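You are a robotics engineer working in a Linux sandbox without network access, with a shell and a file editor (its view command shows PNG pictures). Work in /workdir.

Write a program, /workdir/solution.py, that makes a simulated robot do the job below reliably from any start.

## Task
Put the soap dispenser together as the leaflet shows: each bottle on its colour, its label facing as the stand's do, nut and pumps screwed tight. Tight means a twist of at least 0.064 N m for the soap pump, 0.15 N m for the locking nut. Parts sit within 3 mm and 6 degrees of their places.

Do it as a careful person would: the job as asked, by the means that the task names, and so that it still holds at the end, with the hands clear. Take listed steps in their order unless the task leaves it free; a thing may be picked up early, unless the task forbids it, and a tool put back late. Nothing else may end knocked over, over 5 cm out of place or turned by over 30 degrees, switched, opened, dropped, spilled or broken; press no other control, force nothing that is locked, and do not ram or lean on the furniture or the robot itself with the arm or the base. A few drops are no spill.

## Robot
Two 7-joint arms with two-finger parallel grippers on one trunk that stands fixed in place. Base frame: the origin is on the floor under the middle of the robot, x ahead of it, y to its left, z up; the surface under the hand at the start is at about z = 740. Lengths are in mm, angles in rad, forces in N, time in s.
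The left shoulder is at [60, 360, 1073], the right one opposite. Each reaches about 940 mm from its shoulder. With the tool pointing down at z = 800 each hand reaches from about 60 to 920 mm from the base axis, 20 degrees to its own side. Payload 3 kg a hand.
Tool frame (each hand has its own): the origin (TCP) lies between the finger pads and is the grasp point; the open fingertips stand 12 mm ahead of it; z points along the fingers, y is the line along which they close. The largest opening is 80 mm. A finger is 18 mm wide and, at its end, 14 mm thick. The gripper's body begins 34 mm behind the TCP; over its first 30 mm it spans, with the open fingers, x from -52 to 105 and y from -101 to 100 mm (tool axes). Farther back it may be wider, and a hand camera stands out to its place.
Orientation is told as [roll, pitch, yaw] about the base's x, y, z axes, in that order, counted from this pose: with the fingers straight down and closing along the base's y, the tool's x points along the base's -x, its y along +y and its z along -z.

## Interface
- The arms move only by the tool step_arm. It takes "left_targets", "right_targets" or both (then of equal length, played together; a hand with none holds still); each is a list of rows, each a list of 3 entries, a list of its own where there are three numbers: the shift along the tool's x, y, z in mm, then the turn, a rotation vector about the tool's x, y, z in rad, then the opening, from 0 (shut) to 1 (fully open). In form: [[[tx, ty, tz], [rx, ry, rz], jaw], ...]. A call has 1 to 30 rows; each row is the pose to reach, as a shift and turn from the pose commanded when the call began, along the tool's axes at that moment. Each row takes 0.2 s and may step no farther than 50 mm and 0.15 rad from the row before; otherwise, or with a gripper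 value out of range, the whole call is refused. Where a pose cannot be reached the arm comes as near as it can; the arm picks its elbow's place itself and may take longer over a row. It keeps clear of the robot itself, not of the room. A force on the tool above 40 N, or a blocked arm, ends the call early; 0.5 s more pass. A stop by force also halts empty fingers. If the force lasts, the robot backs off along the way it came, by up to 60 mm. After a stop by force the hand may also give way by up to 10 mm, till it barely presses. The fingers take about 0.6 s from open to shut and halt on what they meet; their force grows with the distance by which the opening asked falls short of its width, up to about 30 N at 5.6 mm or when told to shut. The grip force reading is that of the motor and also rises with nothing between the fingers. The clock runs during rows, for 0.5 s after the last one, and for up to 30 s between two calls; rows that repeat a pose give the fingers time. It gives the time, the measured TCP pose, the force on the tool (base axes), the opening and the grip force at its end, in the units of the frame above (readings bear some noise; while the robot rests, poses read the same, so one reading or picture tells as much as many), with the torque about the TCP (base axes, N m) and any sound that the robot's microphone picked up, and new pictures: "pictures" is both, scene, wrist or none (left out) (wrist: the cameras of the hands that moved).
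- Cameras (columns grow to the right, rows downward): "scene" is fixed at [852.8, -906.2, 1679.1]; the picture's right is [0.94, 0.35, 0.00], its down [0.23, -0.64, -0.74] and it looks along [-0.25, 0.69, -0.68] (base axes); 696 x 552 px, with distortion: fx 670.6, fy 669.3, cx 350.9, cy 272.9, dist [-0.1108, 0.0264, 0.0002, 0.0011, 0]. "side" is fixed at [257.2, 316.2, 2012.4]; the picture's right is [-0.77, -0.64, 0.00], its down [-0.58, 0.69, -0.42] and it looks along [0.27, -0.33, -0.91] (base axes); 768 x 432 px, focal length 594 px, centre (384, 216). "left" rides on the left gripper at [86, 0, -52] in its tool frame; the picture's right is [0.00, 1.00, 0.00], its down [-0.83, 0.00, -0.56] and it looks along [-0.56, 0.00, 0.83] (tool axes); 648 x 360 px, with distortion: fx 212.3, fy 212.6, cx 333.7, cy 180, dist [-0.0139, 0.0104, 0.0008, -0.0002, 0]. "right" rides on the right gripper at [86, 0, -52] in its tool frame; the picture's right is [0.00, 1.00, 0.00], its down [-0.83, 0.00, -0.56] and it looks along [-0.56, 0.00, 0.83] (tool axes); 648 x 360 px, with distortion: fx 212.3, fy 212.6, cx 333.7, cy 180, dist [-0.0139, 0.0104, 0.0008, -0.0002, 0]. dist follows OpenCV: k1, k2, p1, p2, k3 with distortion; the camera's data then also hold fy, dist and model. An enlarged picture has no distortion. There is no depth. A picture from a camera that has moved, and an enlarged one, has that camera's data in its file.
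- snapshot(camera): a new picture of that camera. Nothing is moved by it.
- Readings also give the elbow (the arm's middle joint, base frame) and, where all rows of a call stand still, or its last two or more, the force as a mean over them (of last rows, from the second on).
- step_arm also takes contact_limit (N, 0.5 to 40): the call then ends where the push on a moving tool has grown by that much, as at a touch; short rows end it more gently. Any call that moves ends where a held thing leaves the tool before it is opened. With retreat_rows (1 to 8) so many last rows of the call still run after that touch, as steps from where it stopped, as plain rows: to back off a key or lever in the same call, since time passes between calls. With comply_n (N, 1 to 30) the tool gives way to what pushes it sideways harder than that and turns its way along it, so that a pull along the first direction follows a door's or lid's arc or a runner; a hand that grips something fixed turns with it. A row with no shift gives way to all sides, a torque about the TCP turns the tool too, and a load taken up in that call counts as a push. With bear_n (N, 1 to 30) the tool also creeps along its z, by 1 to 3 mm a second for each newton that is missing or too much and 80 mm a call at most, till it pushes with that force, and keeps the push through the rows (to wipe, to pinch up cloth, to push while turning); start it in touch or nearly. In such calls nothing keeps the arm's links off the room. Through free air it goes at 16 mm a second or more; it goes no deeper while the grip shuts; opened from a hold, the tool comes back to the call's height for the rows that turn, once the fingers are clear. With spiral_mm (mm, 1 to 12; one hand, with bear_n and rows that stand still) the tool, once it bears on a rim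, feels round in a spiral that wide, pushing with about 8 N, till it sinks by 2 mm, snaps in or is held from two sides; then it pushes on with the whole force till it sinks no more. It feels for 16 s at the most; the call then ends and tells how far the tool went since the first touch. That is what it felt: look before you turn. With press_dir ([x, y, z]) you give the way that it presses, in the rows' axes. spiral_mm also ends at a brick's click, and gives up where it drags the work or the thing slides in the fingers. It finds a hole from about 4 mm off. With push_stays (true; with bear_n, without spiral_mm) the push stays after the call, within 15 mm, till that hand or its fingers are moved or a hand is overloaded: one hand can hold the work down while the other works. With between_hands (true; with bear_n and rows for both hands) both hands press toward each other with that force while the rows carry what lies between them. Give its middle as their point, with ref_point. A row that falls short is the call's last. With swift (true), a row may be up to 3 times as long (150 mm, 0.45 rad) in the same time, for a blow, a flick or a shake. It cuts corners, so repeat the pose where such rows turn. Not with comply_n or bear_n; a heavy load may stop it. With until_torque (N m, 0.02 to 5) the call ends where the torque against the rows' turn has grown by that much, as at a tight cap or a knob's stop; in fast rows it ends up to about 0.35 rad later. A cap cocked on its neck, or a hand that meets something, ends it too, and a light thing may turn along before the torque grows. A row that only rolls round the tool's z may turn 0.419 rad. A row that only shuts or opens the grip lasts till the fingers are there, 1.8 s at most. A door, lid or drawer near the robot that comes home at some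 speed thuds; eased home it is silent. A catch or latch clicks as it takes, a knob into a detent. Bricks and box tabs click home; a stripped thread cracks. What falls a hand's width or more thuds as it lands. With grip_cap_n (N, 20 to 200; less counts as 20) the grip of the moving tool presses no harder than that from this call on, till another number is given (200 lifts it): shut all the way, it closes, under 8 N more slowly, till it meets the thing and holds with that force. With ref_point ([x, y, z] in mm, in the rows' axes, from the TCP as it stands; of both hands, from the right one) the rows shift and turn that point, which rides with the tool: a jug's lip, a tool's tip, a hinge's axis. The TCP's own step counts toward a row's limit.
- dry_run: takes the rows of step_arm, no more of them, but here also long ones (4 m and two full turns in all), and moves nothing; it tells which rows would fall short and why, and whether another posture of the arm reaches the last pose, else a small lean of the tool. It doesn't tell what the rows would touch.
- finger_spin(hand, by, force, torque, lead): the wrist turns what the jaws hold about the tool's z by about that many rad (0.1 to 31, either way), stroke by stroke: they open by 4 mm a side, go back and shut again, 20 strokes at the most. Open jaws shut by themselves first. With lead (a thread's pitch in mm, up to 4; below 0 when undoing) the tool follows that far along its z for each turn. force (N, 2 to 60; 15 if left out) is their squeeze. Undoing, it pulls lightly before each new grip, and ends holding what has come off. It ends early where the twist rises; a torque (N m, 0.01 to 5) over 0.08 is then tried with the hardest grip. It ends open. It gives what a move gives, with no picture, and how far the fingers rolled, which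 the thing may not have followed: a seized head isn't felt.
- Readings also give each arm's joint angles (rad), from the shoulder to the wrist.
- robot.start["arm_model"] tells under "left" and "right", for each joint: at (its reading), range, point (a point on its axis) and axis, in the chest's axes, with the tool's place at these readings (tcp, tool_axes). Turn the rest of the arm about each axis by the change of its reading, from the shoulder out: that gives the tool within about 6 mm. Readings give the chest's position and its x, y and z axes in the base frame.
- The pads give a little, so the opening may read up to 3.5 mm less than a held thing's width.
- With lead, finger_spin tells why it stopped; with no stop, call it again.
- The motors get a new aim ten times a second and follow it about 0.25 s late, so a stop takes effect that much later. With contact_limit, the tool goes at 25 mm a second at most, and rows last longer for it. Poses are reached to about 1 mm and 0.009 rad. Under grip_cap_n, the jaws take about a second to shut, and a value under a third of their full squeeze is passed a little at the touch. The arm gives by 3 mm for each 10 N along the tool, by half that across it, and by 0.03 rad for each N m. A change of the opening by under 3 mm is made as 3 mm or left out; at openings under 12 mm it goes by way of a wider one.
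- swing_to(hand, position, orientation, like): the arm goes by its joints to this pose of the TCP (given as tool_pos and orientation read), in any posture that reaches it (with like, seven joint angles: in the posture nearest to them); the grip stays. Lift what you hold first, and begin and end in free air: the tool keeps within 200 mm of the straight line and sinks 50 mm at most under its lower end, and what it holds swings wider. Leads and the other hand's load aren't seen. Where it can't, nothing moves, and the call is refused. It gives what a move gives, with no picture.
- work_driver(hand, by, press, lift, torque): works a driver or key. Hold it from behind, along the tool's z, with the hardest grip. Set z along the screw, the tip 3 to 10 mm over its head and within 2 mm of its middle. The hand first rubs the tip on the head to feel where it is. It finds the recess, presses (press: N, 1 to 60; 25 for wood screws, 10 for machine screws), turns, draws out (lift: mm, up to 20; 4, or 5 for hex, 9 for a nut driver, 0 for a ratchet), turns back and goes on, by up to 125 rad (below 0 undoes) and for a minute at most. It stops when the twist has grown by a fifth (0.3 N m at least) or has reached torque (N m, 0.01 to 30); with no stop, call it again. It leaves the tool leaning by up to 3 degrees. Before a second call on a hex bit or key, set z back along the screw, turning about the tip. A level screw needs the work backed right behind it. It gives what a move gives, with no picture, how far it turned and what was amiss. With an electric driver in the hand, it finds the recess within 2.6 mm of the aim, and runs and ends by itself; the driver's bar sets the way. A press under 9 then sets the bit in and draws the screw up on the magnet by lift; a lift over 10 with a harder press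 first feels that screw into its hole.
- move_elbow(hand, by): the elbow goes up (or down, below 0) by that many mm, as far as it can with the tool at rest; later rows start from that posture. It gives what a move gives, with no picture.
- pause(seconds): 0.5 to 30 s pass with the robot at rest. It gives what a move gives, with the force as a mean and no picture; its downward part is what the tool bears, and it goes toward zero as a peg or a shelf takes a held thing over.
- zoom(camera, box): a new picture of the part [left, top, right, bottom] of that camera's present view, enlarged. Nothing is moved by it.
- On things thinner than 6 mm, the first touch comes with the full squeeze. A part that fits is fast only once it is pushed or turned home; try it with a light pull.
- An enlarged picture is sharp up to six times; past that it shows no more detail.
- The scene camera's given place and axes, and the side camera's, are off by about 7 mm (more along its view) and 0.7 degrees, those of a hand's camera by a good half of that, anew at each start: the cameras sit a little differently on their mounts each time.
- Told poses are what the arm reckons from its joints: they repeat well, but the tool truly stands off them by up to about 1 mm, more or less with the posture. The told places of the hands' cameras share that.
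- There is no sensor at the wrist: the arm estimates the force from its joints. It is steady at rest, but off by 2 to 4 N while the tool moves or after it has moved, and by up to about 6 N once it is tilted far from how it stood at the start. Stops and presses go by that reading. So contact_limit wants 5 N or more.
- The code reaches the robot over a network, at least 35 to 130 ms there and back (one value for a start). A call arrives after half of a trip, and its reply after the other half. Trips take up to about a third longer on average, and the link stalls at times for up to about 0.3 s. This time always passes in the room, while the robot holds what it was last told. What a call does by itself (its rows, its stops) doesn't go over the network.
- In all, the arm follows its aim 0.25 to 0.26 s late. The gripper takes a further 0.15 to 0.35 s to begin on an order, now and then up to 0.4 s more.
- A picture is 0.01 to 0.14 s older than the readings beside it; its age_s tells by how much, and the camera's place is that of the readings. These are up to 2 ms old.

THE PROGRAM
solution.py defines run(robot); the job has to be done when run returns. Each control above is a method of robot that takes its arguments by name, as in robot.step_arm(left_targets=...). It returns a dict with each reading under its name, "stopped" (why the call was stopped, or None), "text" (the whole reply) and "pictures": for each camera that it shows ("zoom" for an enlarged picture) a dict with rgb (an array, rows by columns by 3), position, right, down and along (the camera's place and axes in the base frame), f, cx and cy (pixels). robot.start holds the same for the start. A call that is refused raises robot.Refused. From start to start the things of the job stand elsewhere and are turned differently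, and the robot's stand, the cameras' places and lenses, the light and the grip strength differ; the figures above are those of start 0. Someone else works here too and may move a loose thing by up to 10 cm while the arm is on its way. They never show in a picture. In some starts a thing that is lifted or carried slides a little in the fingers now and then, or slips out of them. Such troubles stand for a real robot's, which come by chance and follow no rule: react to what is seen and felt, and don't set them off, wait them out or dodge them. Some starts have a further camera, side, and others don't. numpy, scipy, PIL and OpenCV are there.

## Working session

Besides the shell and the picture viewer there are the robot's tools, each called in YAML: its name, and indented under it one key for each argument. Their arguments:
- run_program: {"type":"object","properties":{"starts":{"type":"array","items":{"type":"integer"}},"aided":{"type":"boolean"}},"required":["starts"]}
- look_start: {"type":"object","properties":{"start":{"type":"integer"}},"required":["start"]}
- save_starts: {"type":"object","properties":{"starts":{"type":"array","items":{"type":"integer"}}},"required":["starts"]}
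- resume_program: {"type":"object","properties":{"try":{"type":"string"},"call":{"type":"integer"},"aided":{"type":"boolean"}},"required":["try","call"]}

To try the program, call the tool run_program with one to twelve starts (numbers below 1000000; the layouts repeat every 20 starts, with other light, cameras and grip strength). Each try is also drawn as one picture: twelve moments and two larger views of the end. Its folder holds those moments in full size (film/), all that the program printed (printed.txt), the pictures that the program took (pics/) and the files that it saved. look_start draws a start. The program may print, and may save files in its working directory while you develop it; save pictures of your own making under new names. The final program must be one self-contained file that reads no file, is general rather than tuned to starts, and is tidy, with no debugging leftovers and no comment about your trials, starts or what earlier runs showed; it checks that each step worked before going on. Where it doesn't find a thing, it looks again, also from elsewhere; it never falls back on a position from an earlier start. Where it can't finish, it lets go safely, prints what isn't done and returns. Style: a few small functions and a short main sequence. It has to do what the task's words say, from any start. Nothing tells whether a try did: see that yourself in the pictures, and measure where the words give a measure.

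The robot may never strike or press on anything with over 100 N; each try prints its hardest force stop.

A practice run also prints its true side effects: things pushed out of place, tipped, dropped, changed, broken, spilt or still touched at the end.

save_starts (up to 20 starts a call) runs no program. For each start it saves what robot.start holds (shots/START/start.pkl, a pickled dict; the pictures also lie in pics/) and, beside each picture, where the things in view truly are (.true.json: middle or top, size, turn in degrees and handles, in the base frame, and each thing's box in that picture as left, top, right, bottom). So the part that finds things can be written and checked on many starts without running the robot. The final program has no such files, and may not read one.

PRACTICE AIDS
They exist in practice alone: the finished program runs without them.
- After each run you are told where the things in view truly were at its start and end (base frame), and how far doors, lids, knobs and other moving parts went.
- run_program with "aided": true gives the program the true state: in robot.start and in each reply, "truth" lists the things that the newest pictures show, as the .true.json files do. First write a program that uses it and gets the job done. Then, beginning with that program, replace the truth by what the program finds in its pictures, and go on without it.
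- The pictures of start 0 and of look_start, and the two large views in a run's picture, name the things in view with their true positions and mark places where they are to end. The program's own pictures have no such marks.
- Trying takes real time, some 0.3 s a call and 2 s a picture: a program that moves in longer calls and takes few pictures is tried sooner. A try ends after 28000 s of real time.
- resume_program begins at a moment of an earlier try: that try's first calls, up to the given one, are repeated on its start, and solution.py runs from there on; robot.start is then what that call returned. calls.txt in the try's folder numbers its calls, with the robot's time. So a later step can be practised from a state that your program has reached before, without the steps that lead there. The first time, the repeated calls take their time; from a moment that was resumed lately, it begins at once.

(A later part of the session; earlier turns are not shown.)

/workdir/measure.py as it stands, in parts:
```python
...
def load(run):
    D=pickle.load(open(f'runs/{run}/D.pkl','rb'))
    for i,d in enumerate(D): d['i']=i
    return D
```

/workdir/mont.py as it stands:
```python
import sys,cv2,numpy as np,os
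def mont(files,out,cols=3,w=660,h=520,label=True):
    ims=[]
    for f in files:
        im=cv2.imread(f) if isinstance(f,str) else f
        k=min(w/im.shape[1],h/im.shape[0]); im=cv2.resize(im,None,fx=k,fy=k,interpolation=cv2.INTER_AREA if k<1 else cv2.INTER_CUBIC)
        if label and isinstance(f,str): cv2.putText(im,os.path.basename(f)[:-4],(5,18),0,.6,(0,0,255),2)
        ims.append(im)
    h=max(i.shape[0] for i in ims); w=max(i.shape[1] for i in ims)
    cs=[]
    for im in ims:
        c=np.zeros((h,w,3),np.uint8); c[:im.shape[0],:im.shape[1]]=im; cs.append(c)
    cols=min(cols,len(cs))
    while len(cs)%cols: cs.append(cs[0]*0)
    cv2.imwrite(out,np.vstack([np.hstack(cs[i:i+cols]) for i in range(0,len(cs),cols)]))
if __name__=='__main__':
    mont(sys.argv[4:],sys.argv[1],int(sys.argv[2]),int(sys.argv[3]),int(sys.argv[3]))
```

View /workdir/v/a.png

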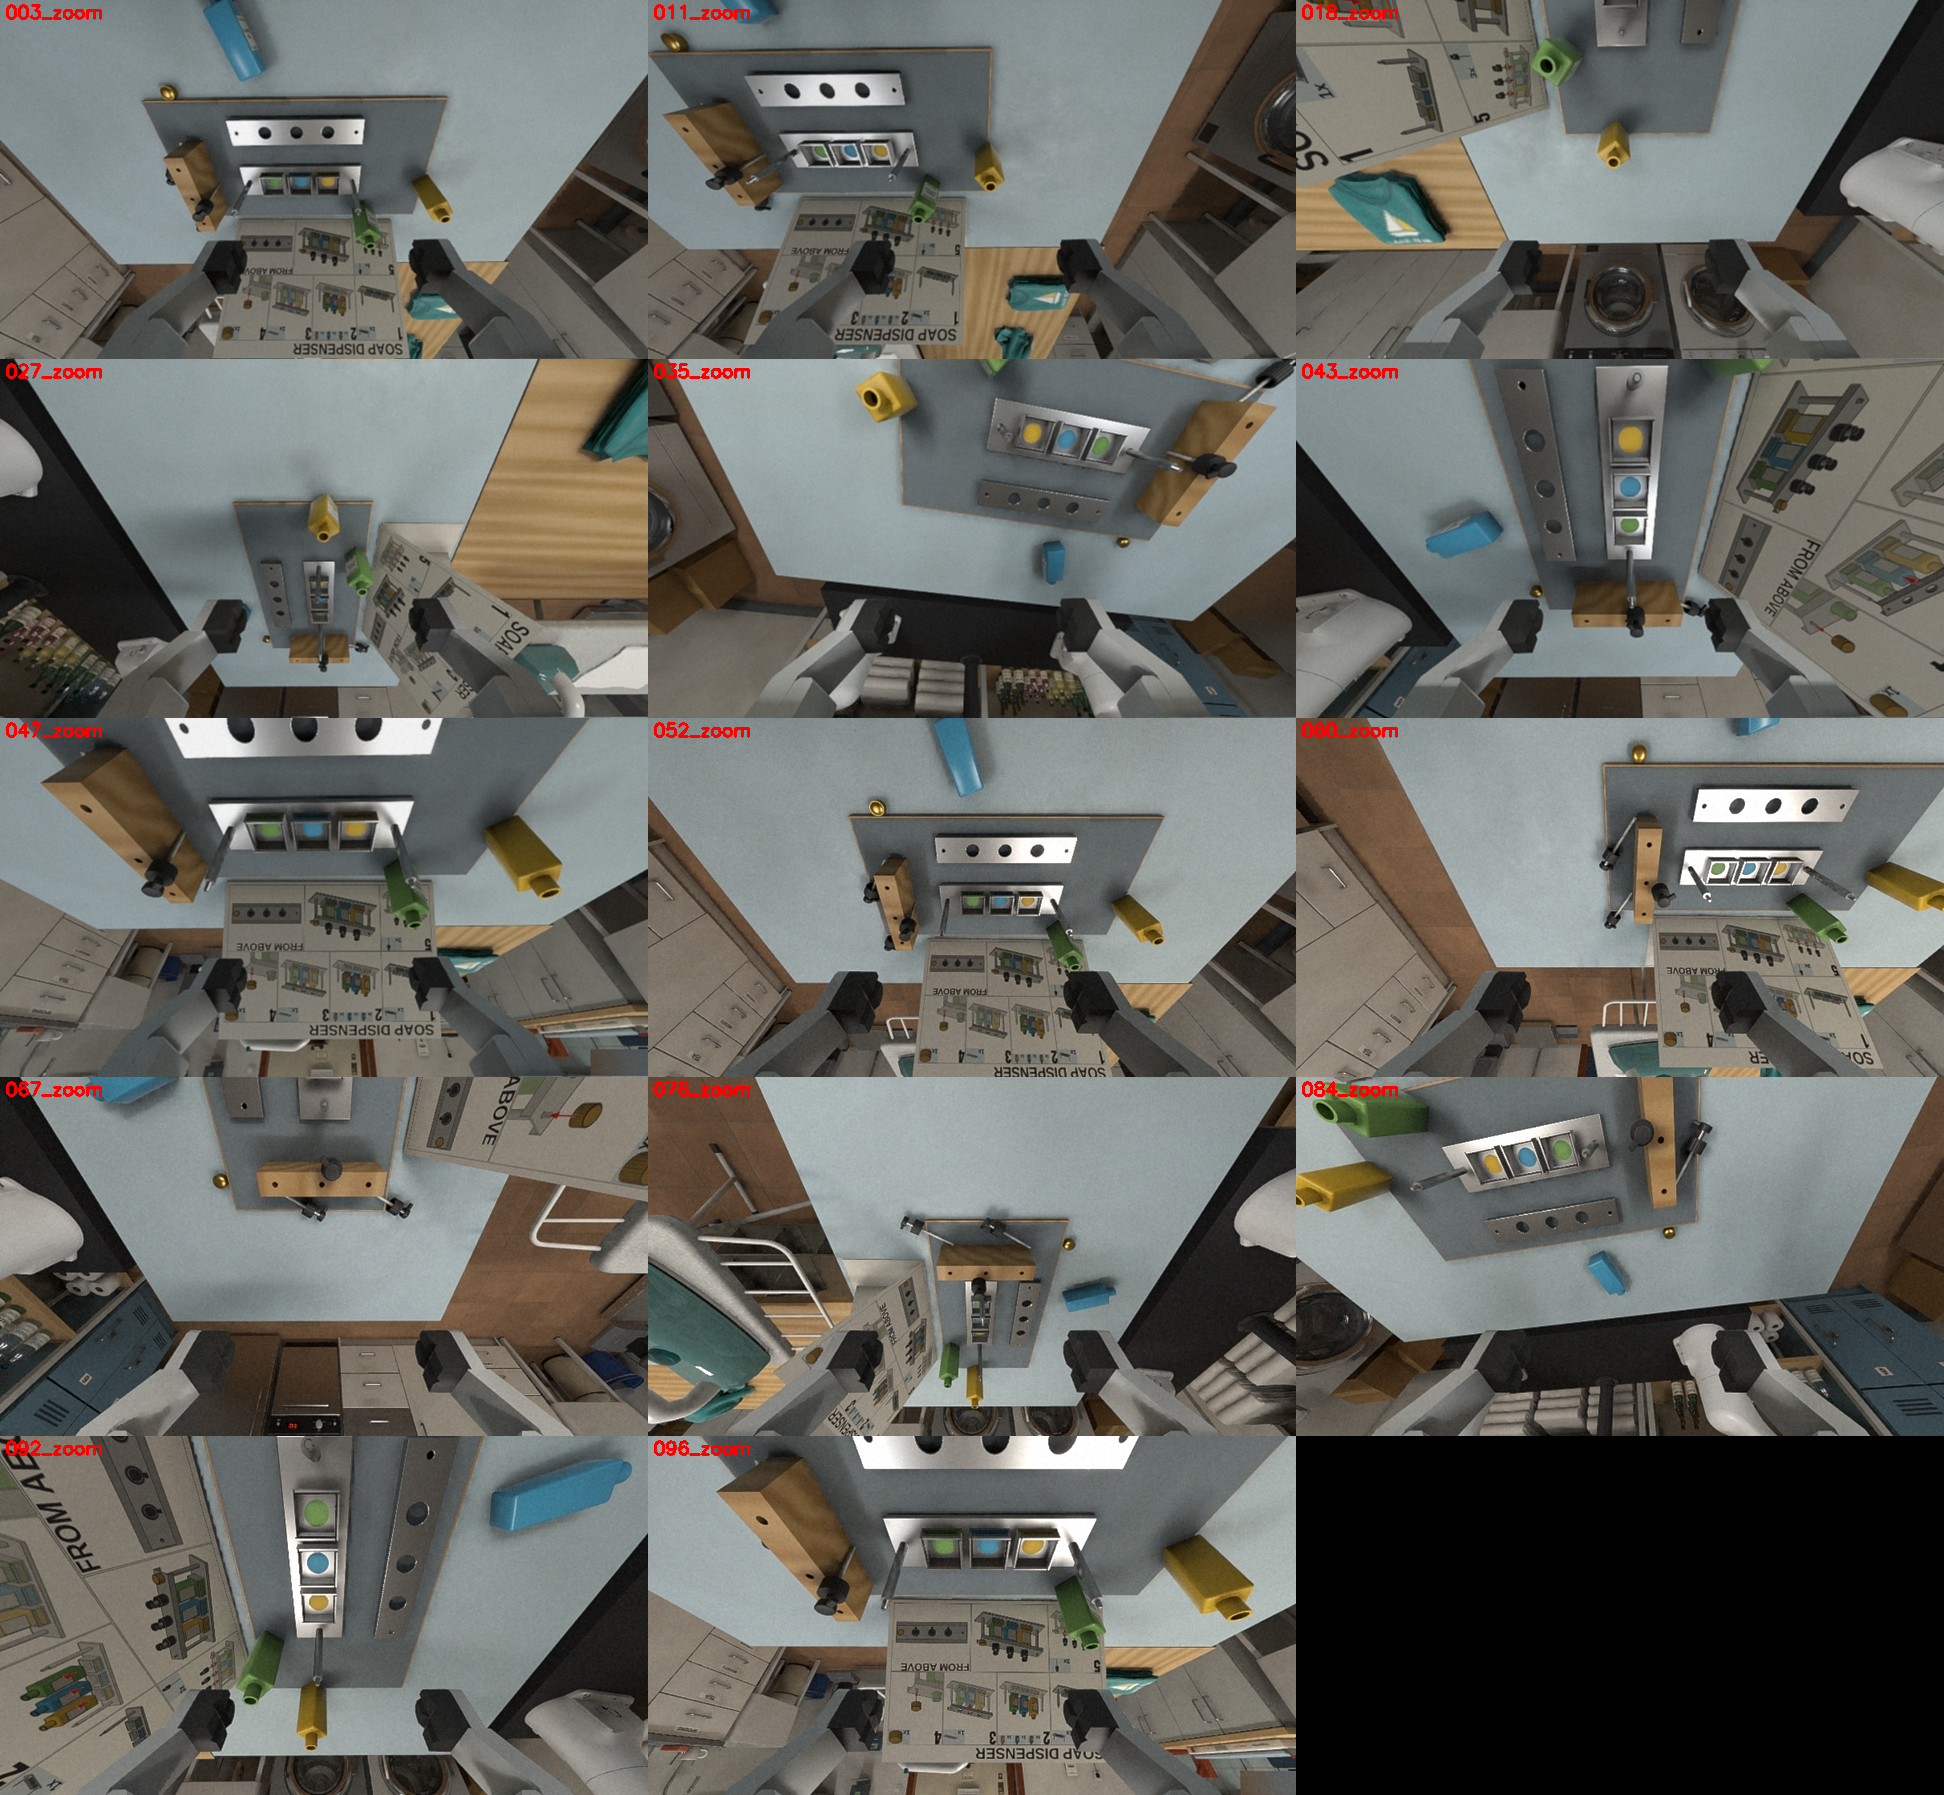

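```bash
cd /workdir && cat > data.py <<'E'
import pickle,glob,cv2
def survey(k):
    d=glob.glob(f'runs/01[34]_start{k}')[0]
    L=pickle.load(open(d+'/L.pkl','rb'))
    F=sorted(glob.glob(d+'/pics/*_zoom.png'))
    for l,f in zip(L,F): l['file']=f
    return L
def rgb(l):
    l['rgb']=cv2.imread(l['file'])[:,:,::-1].copy(); return l
def truth(k):
    T={}
    for l in survey(k):
        for t in l['truth']:
            key=[q for q in T if q[0]==t['name'] and sum(abs(a-b) for a,b in zip(q[1],t['centre']))<8]
            T[key[0] if key else (t['name'],tuple(t['centre']))]=t
    return list(T.values())
E
python3 - <<'E'
from data import *
from mont import mont
ims=[]
for k in range(20):
    L=survey(k)
    l=[l for l in L if l['hand']=='right' and l['station']==1 and l['box']==[118,0,550,240]][0]
    im=cv2.imread(l['file']); cv2.putText(im,str(k),(5,20),0,.7,(0,0,255),2); ims.append(im)
mont(ims,'v/a.png',4,486,270)
E
```

```text
(no output)
```

View /workdir/v/a.png

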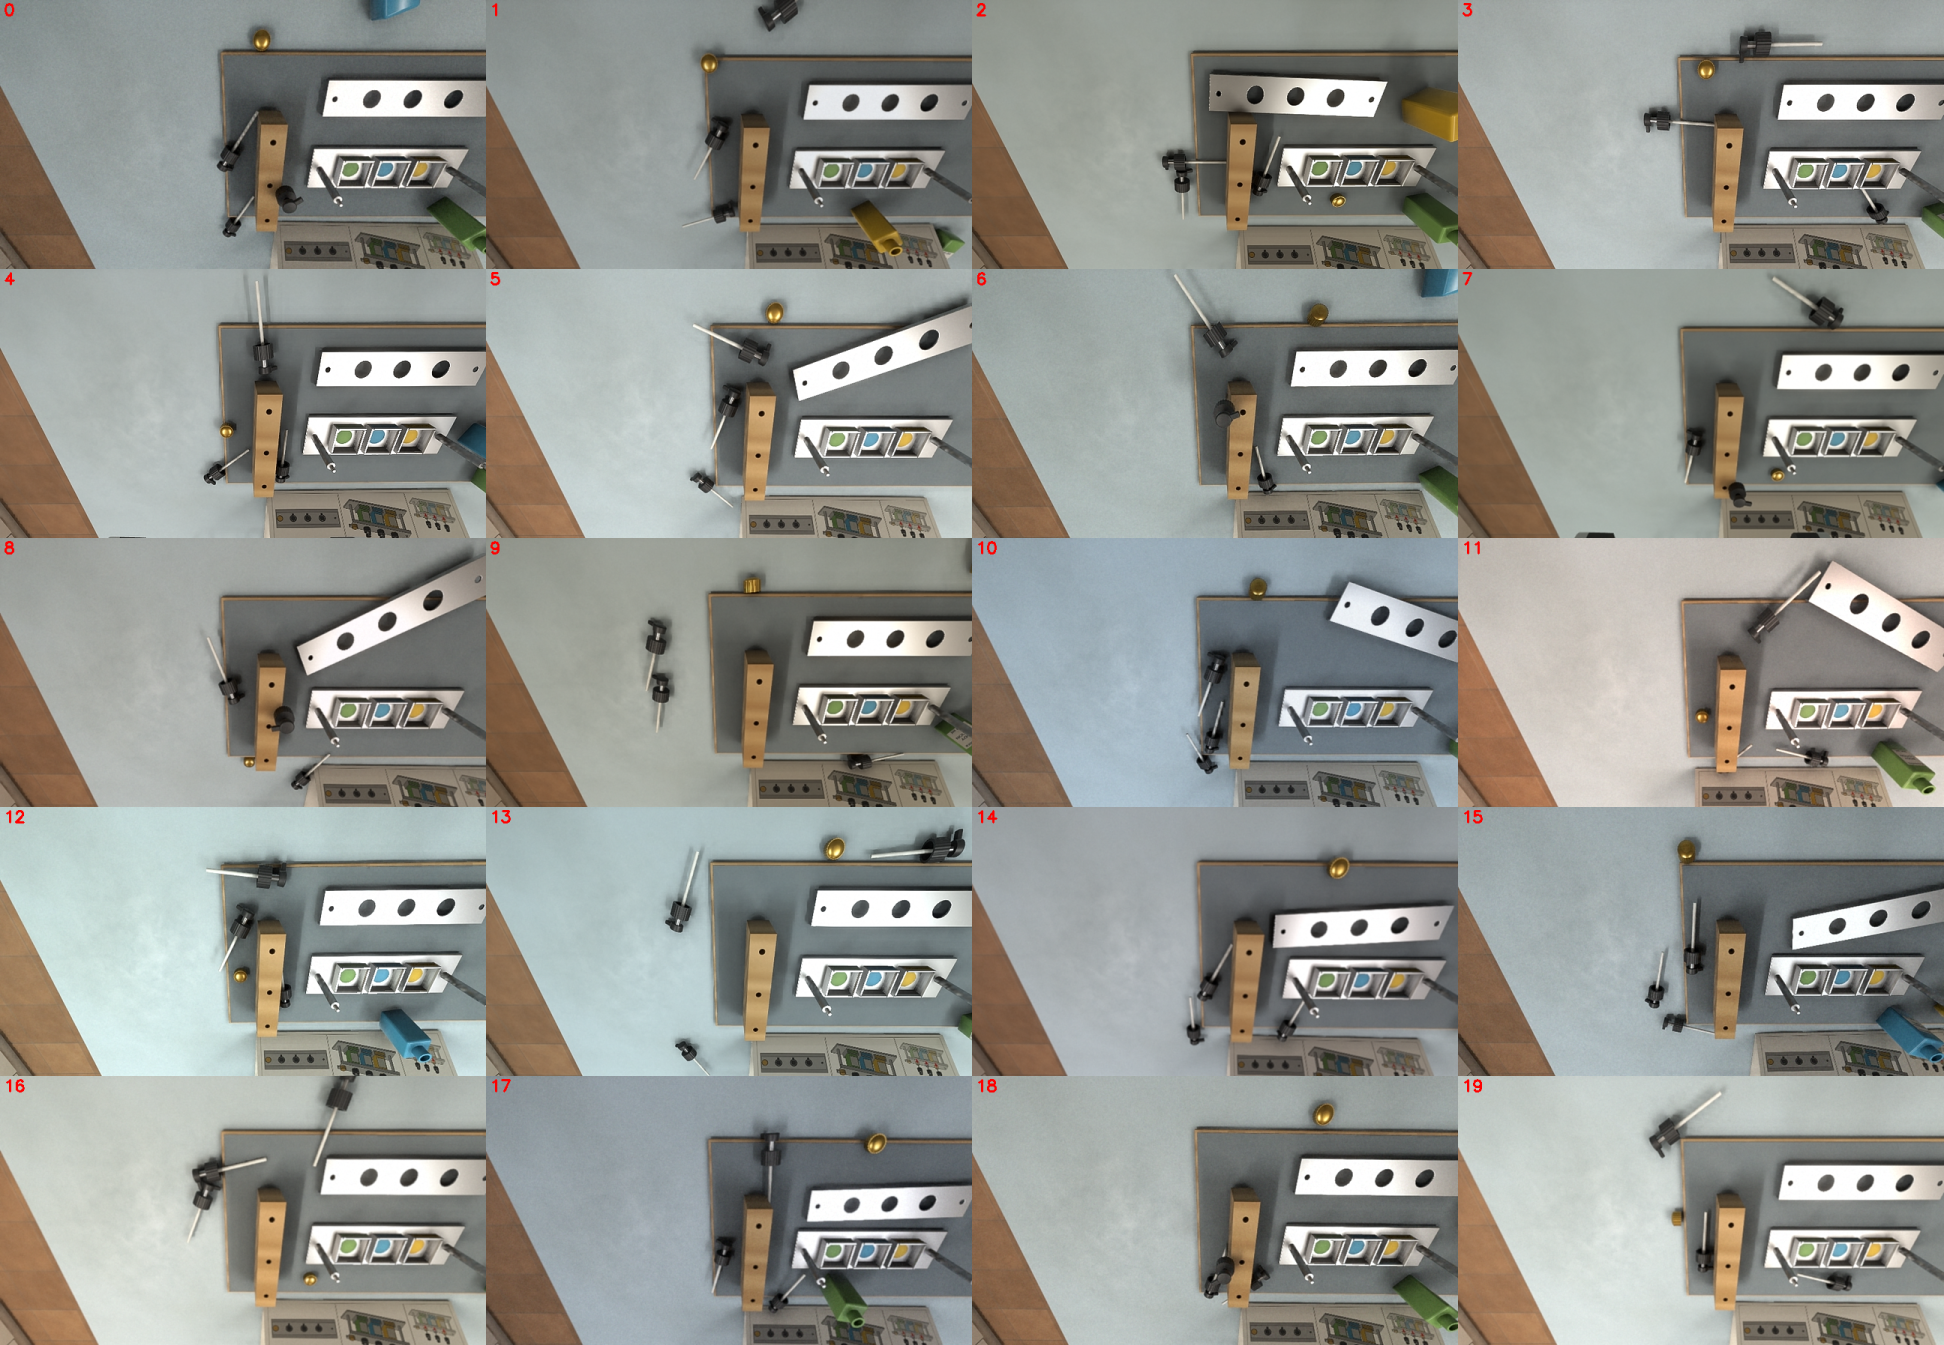

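```bash
cd /workdir && cat m1.py m2.py m3.py m4.py | cut -c1-260 && cat >> data.py <<'E'
import numpy as np
def crop(l,X,half,out=240):
    d=np.array(X,float)-l['position'];z=d@l['along']
    if z<30: return None
    u,v=l['cx']+l['f']*(d@l['right'])/z,l['cy']+l['f']*(d@l['down'])/z
    if not(15<u<633 and 15<v<345): return None
    k=out/(2*half*l['f']/z)
    return cv2.warpAffine(cv2.imread(l['file']),np.array([[-k,0,out/2+k*u],[0,-k,out/2+k*v]]),(out,out),flags=cv2.INTER_CUBIC)
WIDE=[118,0,550,240]
E
python3 - <<'E'
from data import *
from mont import mont
ims=[]
for k in (9,19,6,10,2):
    X=[t['centre'] for t in truth(k) if 'nut' in t['name']][0]
    c=[crop(l,X,30,190) for l in survey(k) if l['box'][2]-l['box'][0]==216]
    c=[x for x in c if x is not None][:9]
    ims+=c+[c[0]*0]*(9-len(c))
mont(ims,'v/a.png',9,190,190)
E
```

```text
from measure import *
D=load('004_start18')
v=dict({h+str(i):0. for h in 'lr' for i in range(6)},sx=655,sy=60,sz=751,pt=8,pitch=62,dr=14,dz=9,post=118,pr=7,ph=109,bx=535,by=60,bz=751,bp=62,bh=13,be=118,bs=4.2,pc=0,fl=0,fr=0,pw=26.5,pz=33,sh=125,ih=122)
def model(v):
    dz=v['dz'];t=15;pt=v['pt'];pz=v['pz']
    return [(pose([v['sx'],v['sy'],v['sz']]),[block(40,135,0,pt)]+[rod(v['pr'],pt,v['ph'],0,k*v['post']) for k in(-1,1)]+[rod(3,v['ph'],v['sh'],0,-v['post'])],[rod(v['dr'],dz,dz,0,k*v['pitch']) for k in(-1,0,1)]+[block(v['pw'],v['pw'],pz,pz,0,k*v['pitch']) for
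      (pose([v['bx'],v['by'],v['bz']]),[],[block(26,132,t,t)]+[rod(v['bh'],t,t,0,k*v['bp']) for k in(-1,0,1)]+[rod(v['bs'],t,t,0,k*v['be']) for k in(-1,1)])]
DD=[d for d in D if d['tag'] in('stand',)]
cal={h+str(i):2 for h in 'lr' for i in range(6)}
v=solve(DD,model,v,dict(cal,sx=1,sy=1,sz=1,bx=1,by=1,bz=1))
DD=[d for d in D if d['tag'] in('stand','pocket','bar')]
v=solve(DD,model,v,{k:2 for k in v if k not in('pc','fl','fr','ih')},sched=(4,3,3,2,2,1.5,1.2,1,1),out=[0,4,6,8])
pickle.dump(v,open('v18.pkl','wb'))
for d in DD:
    for c in 'xyz': v['v%d%s'%(d['i'],c)]=0.
v=solve(DD,model,v,{k:.3 if k[0]=='v' else 2 for k in v},sched=(2,2,1.5,1.2,1,1),out=[0,4,6,8])
from measure import *
import glob,json
from scipy.optimize import least_squares
run=sys.argv[1]
sift=cv2.SIFT_create(1500,contrastThreshold=.02)
D=load(run)
for hand in('left','right'):
  for kind in('wide','zoom'):
    V=[]
    if kind=='wide':
      for f in sorted(glob.glob(f'runs/{run}/pics/*_{hand}.png')):
        d=json.load(open(f[:-3]+'json'));k,de=sift.detectAndCompute(cv2.imread(f,0),None)
        K=np.array([[d['f'],0,d['cx']],[0,d['fy'],d['cy']],[0,0,1]])
        d['xy']=cv2.undistortPoints(np.array([p.pt for p in k])[:,None],K,np.array(d['dist']))[:,0];d['de']=de;V.append(d)
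    else:
      for d in D:
        if d['hand']!=hand: continue
        k,de=sift.detectAndCompute(cv2.cvtColor(d['rgb'],cv2.COLOR_RGB2GRAY),None)
        if len(k)<20: continue
        d['xy']=(np.array([p.pt for p in k])-[d['cx'],d['cy']])/d['f'];d['de']=de;V.append(d)
    for d in V:
        T=np.eye(4);T[:3,:3]=np.c_[d['right'],d['down'],d['along']];T[:3,3]=d['position'];d['T']=T
    M=[]
    for i,j in itertools.combinations(range(len(V)),2):
        if length(V[i]['T'][:3,3]-V[j]['T'][:3,3])<30: continue
        for a,b in cv2.BFMatcher().knnMatch(V[i]['de'],V[j]['de'],2):
            if a.distance<.7*b.distance: M.append([i,j,*V[i]['xy'][a.queryIdx],*V[j]['xy'][a.trainIdx]])
    M=np.array(M);Ts=np.array([d['T'] for d in V])
    def res(x,M):
        T=Ts@pose(x[:3],x[3:6]/300);o=[]
        for c in(0,1):
            t=T[M[:,c].astype(int)];xy=M[:,2+2*c:4+2*c]/(1+x[6:8]/300);xy=xy*(1+x[8]/300*(xy**2).sum(1))[:,None]
            o.append((t[:,:3,3],unit(np.einsum('nij,nj->ni',t[:,:3,:3],np.c_[xy,np.ones(len(M))]))))
        b=unit(o[1][0]-o[0][0]);n0=np.cross(b,o[0][1]);n1=np.cross(b,o[1][1])
        return (n0*o[1][1]).sum(1)/np.sqrt(length(n0)**2+length(n1)**2)*300
    for nfree in (6,9):
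      x=np.zeros(9)
      for th in(8,4,2,1):
        m=M[abs(res(x,M))<th]
        r=least_squares(lambda y:res(np.r_[y,np.zeros(9-nfree)],m),x[:nfree],loss='cauchy',f_scale=th/3);x[:nfree]=r.x
      print(hand,kind,len(M),len(m),x.round(2),np.median(abs(r.fun)).round(3))
from measure import *
for run in('004_start18',):
  last=None
  for d in load(run):
    if d['pos']==last: continue
    last=d['pos']
    R=Rotation.from_euler('xyz',d['ori']).as_matrix()@np.diag([-1,1,-1])
    C=np.c_[d['right'],d['down'],d['along']]
    print(d['hand'],d['pos'],d['ori'],(R.T@(d['position']-d['pos'])).round(1),(R.T@C)[:,2].round(4))
from measure import *
import shutil
D=load('004_start18'); v=pickle.load(open('v18.pkl','rb')); v['pc']=-.5
def six(v,n): return pose([v[n+c] for c in 'xyz'],[v[n+c]/60 for c in 'abc'])
def add(**k): v.update(k); return {a:3 for a in k}
pr=add(Bx=485,By=235,Bz=751,Bc=-143*1.047,Bh=100,Br=3,Bn=11,Bi=8,Bt=121,B0=102,Bw=21);v.update(Ba=0,Bb=0)
def model(v):
    t=v['Bt'];return [(six(v,'B'),[block(v['Bw'],v['Bw'],0,v['Bh'],r=v['Br']),rod(v['Bn'],v['B0'],t)],[rod(v['Bi'],t,t)])]
solve([D[24],D[25],D[27]],model,v,pr,sched=(10,8,6,4,3,3,2,2,1.5,1.5),out=[0,1]);shutil.copy('v/a.png','v/1.png')
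pr=add(Px=714,Py=-190,Pz=764,Pa=0,Pb=0,Pc=0,Qx=657,Qy=-183,Qz=811,Qa=0,Qb=0,tr=2.5,c0=73,c1=95,cr=14.7,h0=106,hr=11,sr=4);v.update(Qc=0)
def model(v):
    s=[rod(v['tr'],0,v['c0']),rod(v['cr'],v['c0'],v['c1']),rod(v['sr'],v['c1'],v['h0']),rod(v['hr'],v['h0'],116)]
    return [(six(v,'P')@spun(Z,np.radians(73))@spun(X,QUARTER)@pose([0,0,-58]),s,[]),(six(v,'Q')@spun(X,-.07)@pose([0,0,-58]),s,[])]
VV=[D[i] for i in(13,14,15,16,17)]
solve(VV,model,v,{k:5 for k in pr if k[0] in 'PQ'},sched=(14,12,10,8,6,4))
solve(VV,model,v,pr,sched=(6,4,3,3,2,2,1.5,1.5),out=[1,3]);shutil.copy('v/a.png','v/2.png')
pr=add(Nx=456,Ny=-48,Nz=740,nr=12.3,nh=14)
model=lambda v:[(pose([v['Nx'],v['Ny'],v['Nz']]),[rod(v['nr'],0,v['nh'])],[])]
solve([D[10],D[11],D[2],D[13]],model,v,pr,sched=(10,8,6,4,3,3,2,2))
pr=add(Rx=655,Ry=-155,Ra=90,Rb=16,Rz=829,Rp=62,Rr=4,Wx=625,Wy=60,Wi=4,Wz=751)
def model(v):
    z=v['Rz'];w=v['Wz']
    return [(pose([v['Rx'],v['Ry'],0]),[block(v['Ra'],v['Rb'],751,z)],[rod(v['Rr'],z,z,k*v['Rp']) for k in(-1,0,1)]),(pose([v['Wx'],v['Wy'],0]),[],[block(150-v['Wi'],290-v['Wi'],w,w)])]
solve([D[i] for i in(13,15,17,0,5,27,26,30)],model,v,pr,sched=(10,8,6,4,3,3,2,2,1.5,1),out=[0,2]);shutil.copy('v/a.png','v/3.png')
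cv2.imwrite('v/a.png',cv2.resize(np.vstack([cv2.imread(f'v/{i}.png') for i in(1,2,3)]),None,fx=.8,fy=.8,interpolation=cv2.INTER_AREA))
def tri(obs):
    A=np.zeros((3,3));b=np.zeros(3)
    for i,u,w in obs:
        d=D[i];T=cam(d,v);r=unit(T[:3,:3]@[(u-d['cx'])/d['f'],(w-d['cy'])/d['f'],1]);M=np.eye(3)-np.outer(r,r);A+=M;b+=M@T[:3,3]
    return np.linalg.solve(A,b).round()
print('leaf bottom -y',tri([(26,1538-1296,163),(27,237,528-359)]),'top -y',tri([(26,1597-1296,312),(27,221,668-359)]),'top +y',tri([(26,1783-1296,188),(27,432,669-359)]))
```

View /workdir/v/a.png

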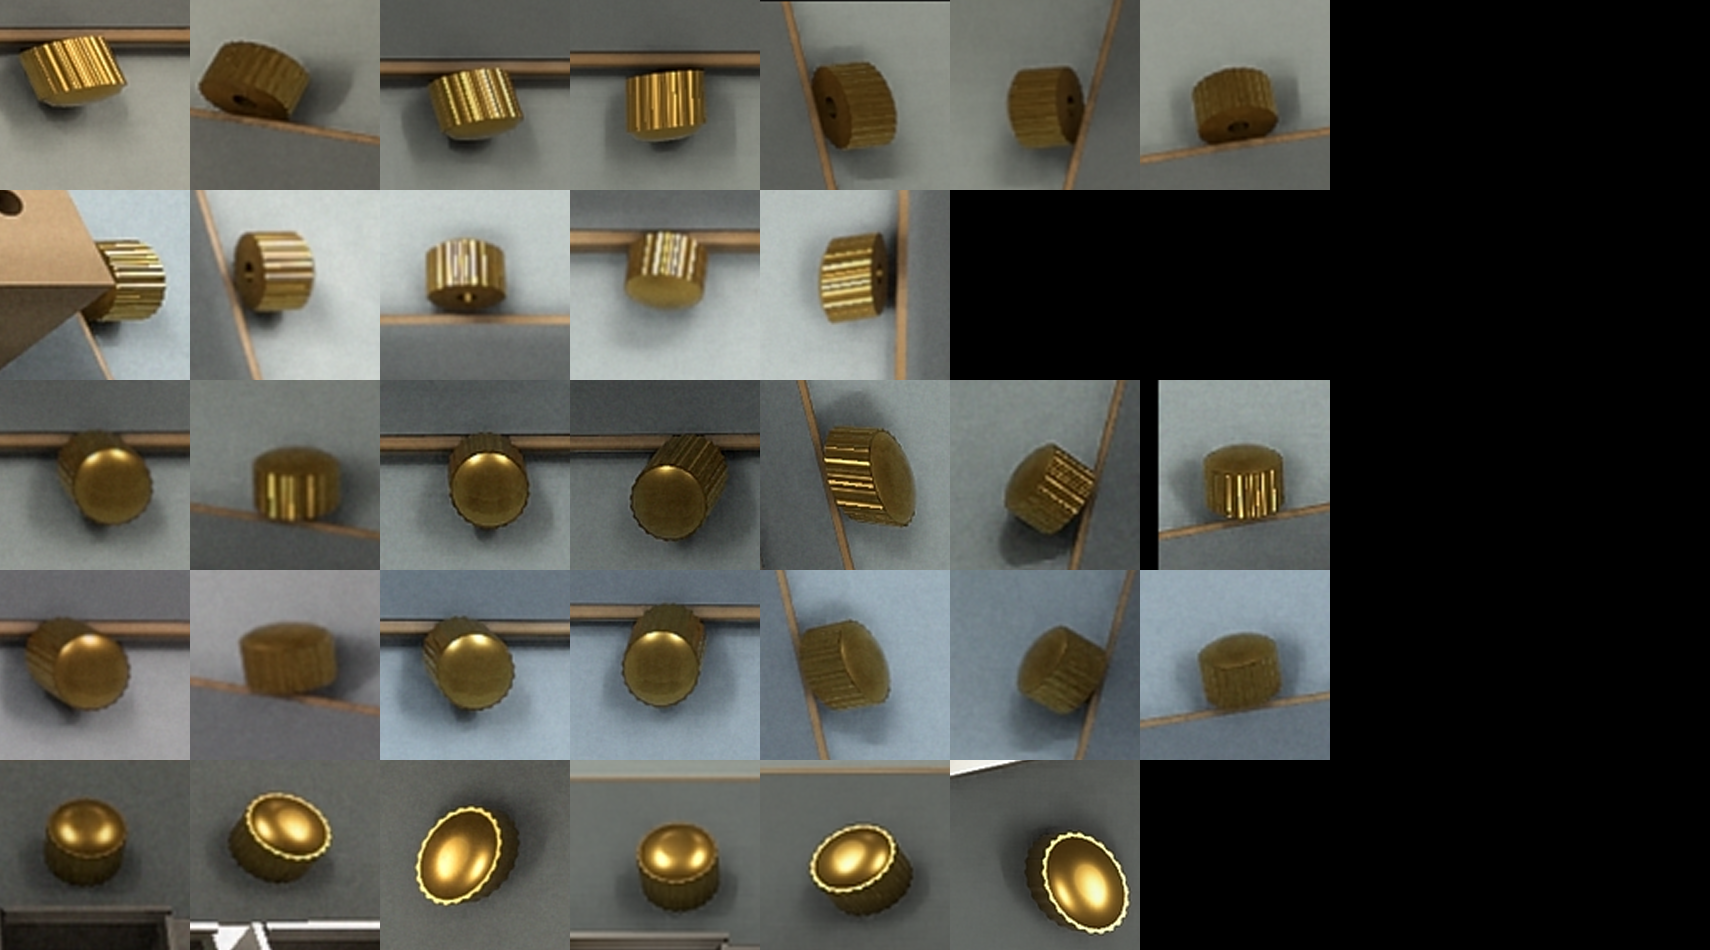

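```bash
cd /workdir && python3 - <<'E'
from data import *
from mont import mont
ims=[]
for k,i in ((18,0),(2,0),(16,1),(13,0),(12,1)):
    P=[t for t in truth(k) if 'pump' in t['name']]
    print(k,[(t['centre'],t['yaw'],t['tilt']) for t in P])
    X=P[i]['centre']
    c=[crop(l,X,85,270) for l in survey(k) if l['box'][2]-l['box'][0]==216 and l['hand']=='right']
    c=[x for x in c if x is not None][:5]
    ims+=c+[c[0]*0]*(5-len(c))
    X=[t for t in truth(k) if 'stand' in t['name']][0]['centre']; X[2]=775
    ims+=[crop(l,X,110,270) for l in survey(k) if l['box']==WIDE and l['hand']=='left' and l['station'] in(5,6)]
mont(ims,'v/a.png',7,270,270)
E
```

```text
18 [([714.0, -190.0, 764.0], 73.0, 90), ([657.0, -183.0, 811.0], 38.0, 5), ([749.0, -140.0, 764.0], -137.0, 90)]
2 [([748.0, -182.0, 753.0], -1.0, 90), ([750.0, -46.0, 764.0], 77.0, 90), ([819.0, -207.0, 753.0], -93.0, 90)]
16 [([627.0, -268.0, 754.0], 13.0, 90), ([563.0, -127.0, 754.0], -103.0, 90), ([700.0, -323.0, 753.0], -115.0, 90)]
13 [([874.0, -282.0, 753.0], -60.0, 90), ([459.0, 56.0, 752.0], -168.0, 88), ([515.0, -271.0, 753.0], 68.0, 90)]
12 [([534.0, -292.0, 764.0], 173.0, 90), ([710.0, -228.0, 766.0], 104.0, 90), ([637.0, -317.0, 764.0], -118.0, 90)]
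```

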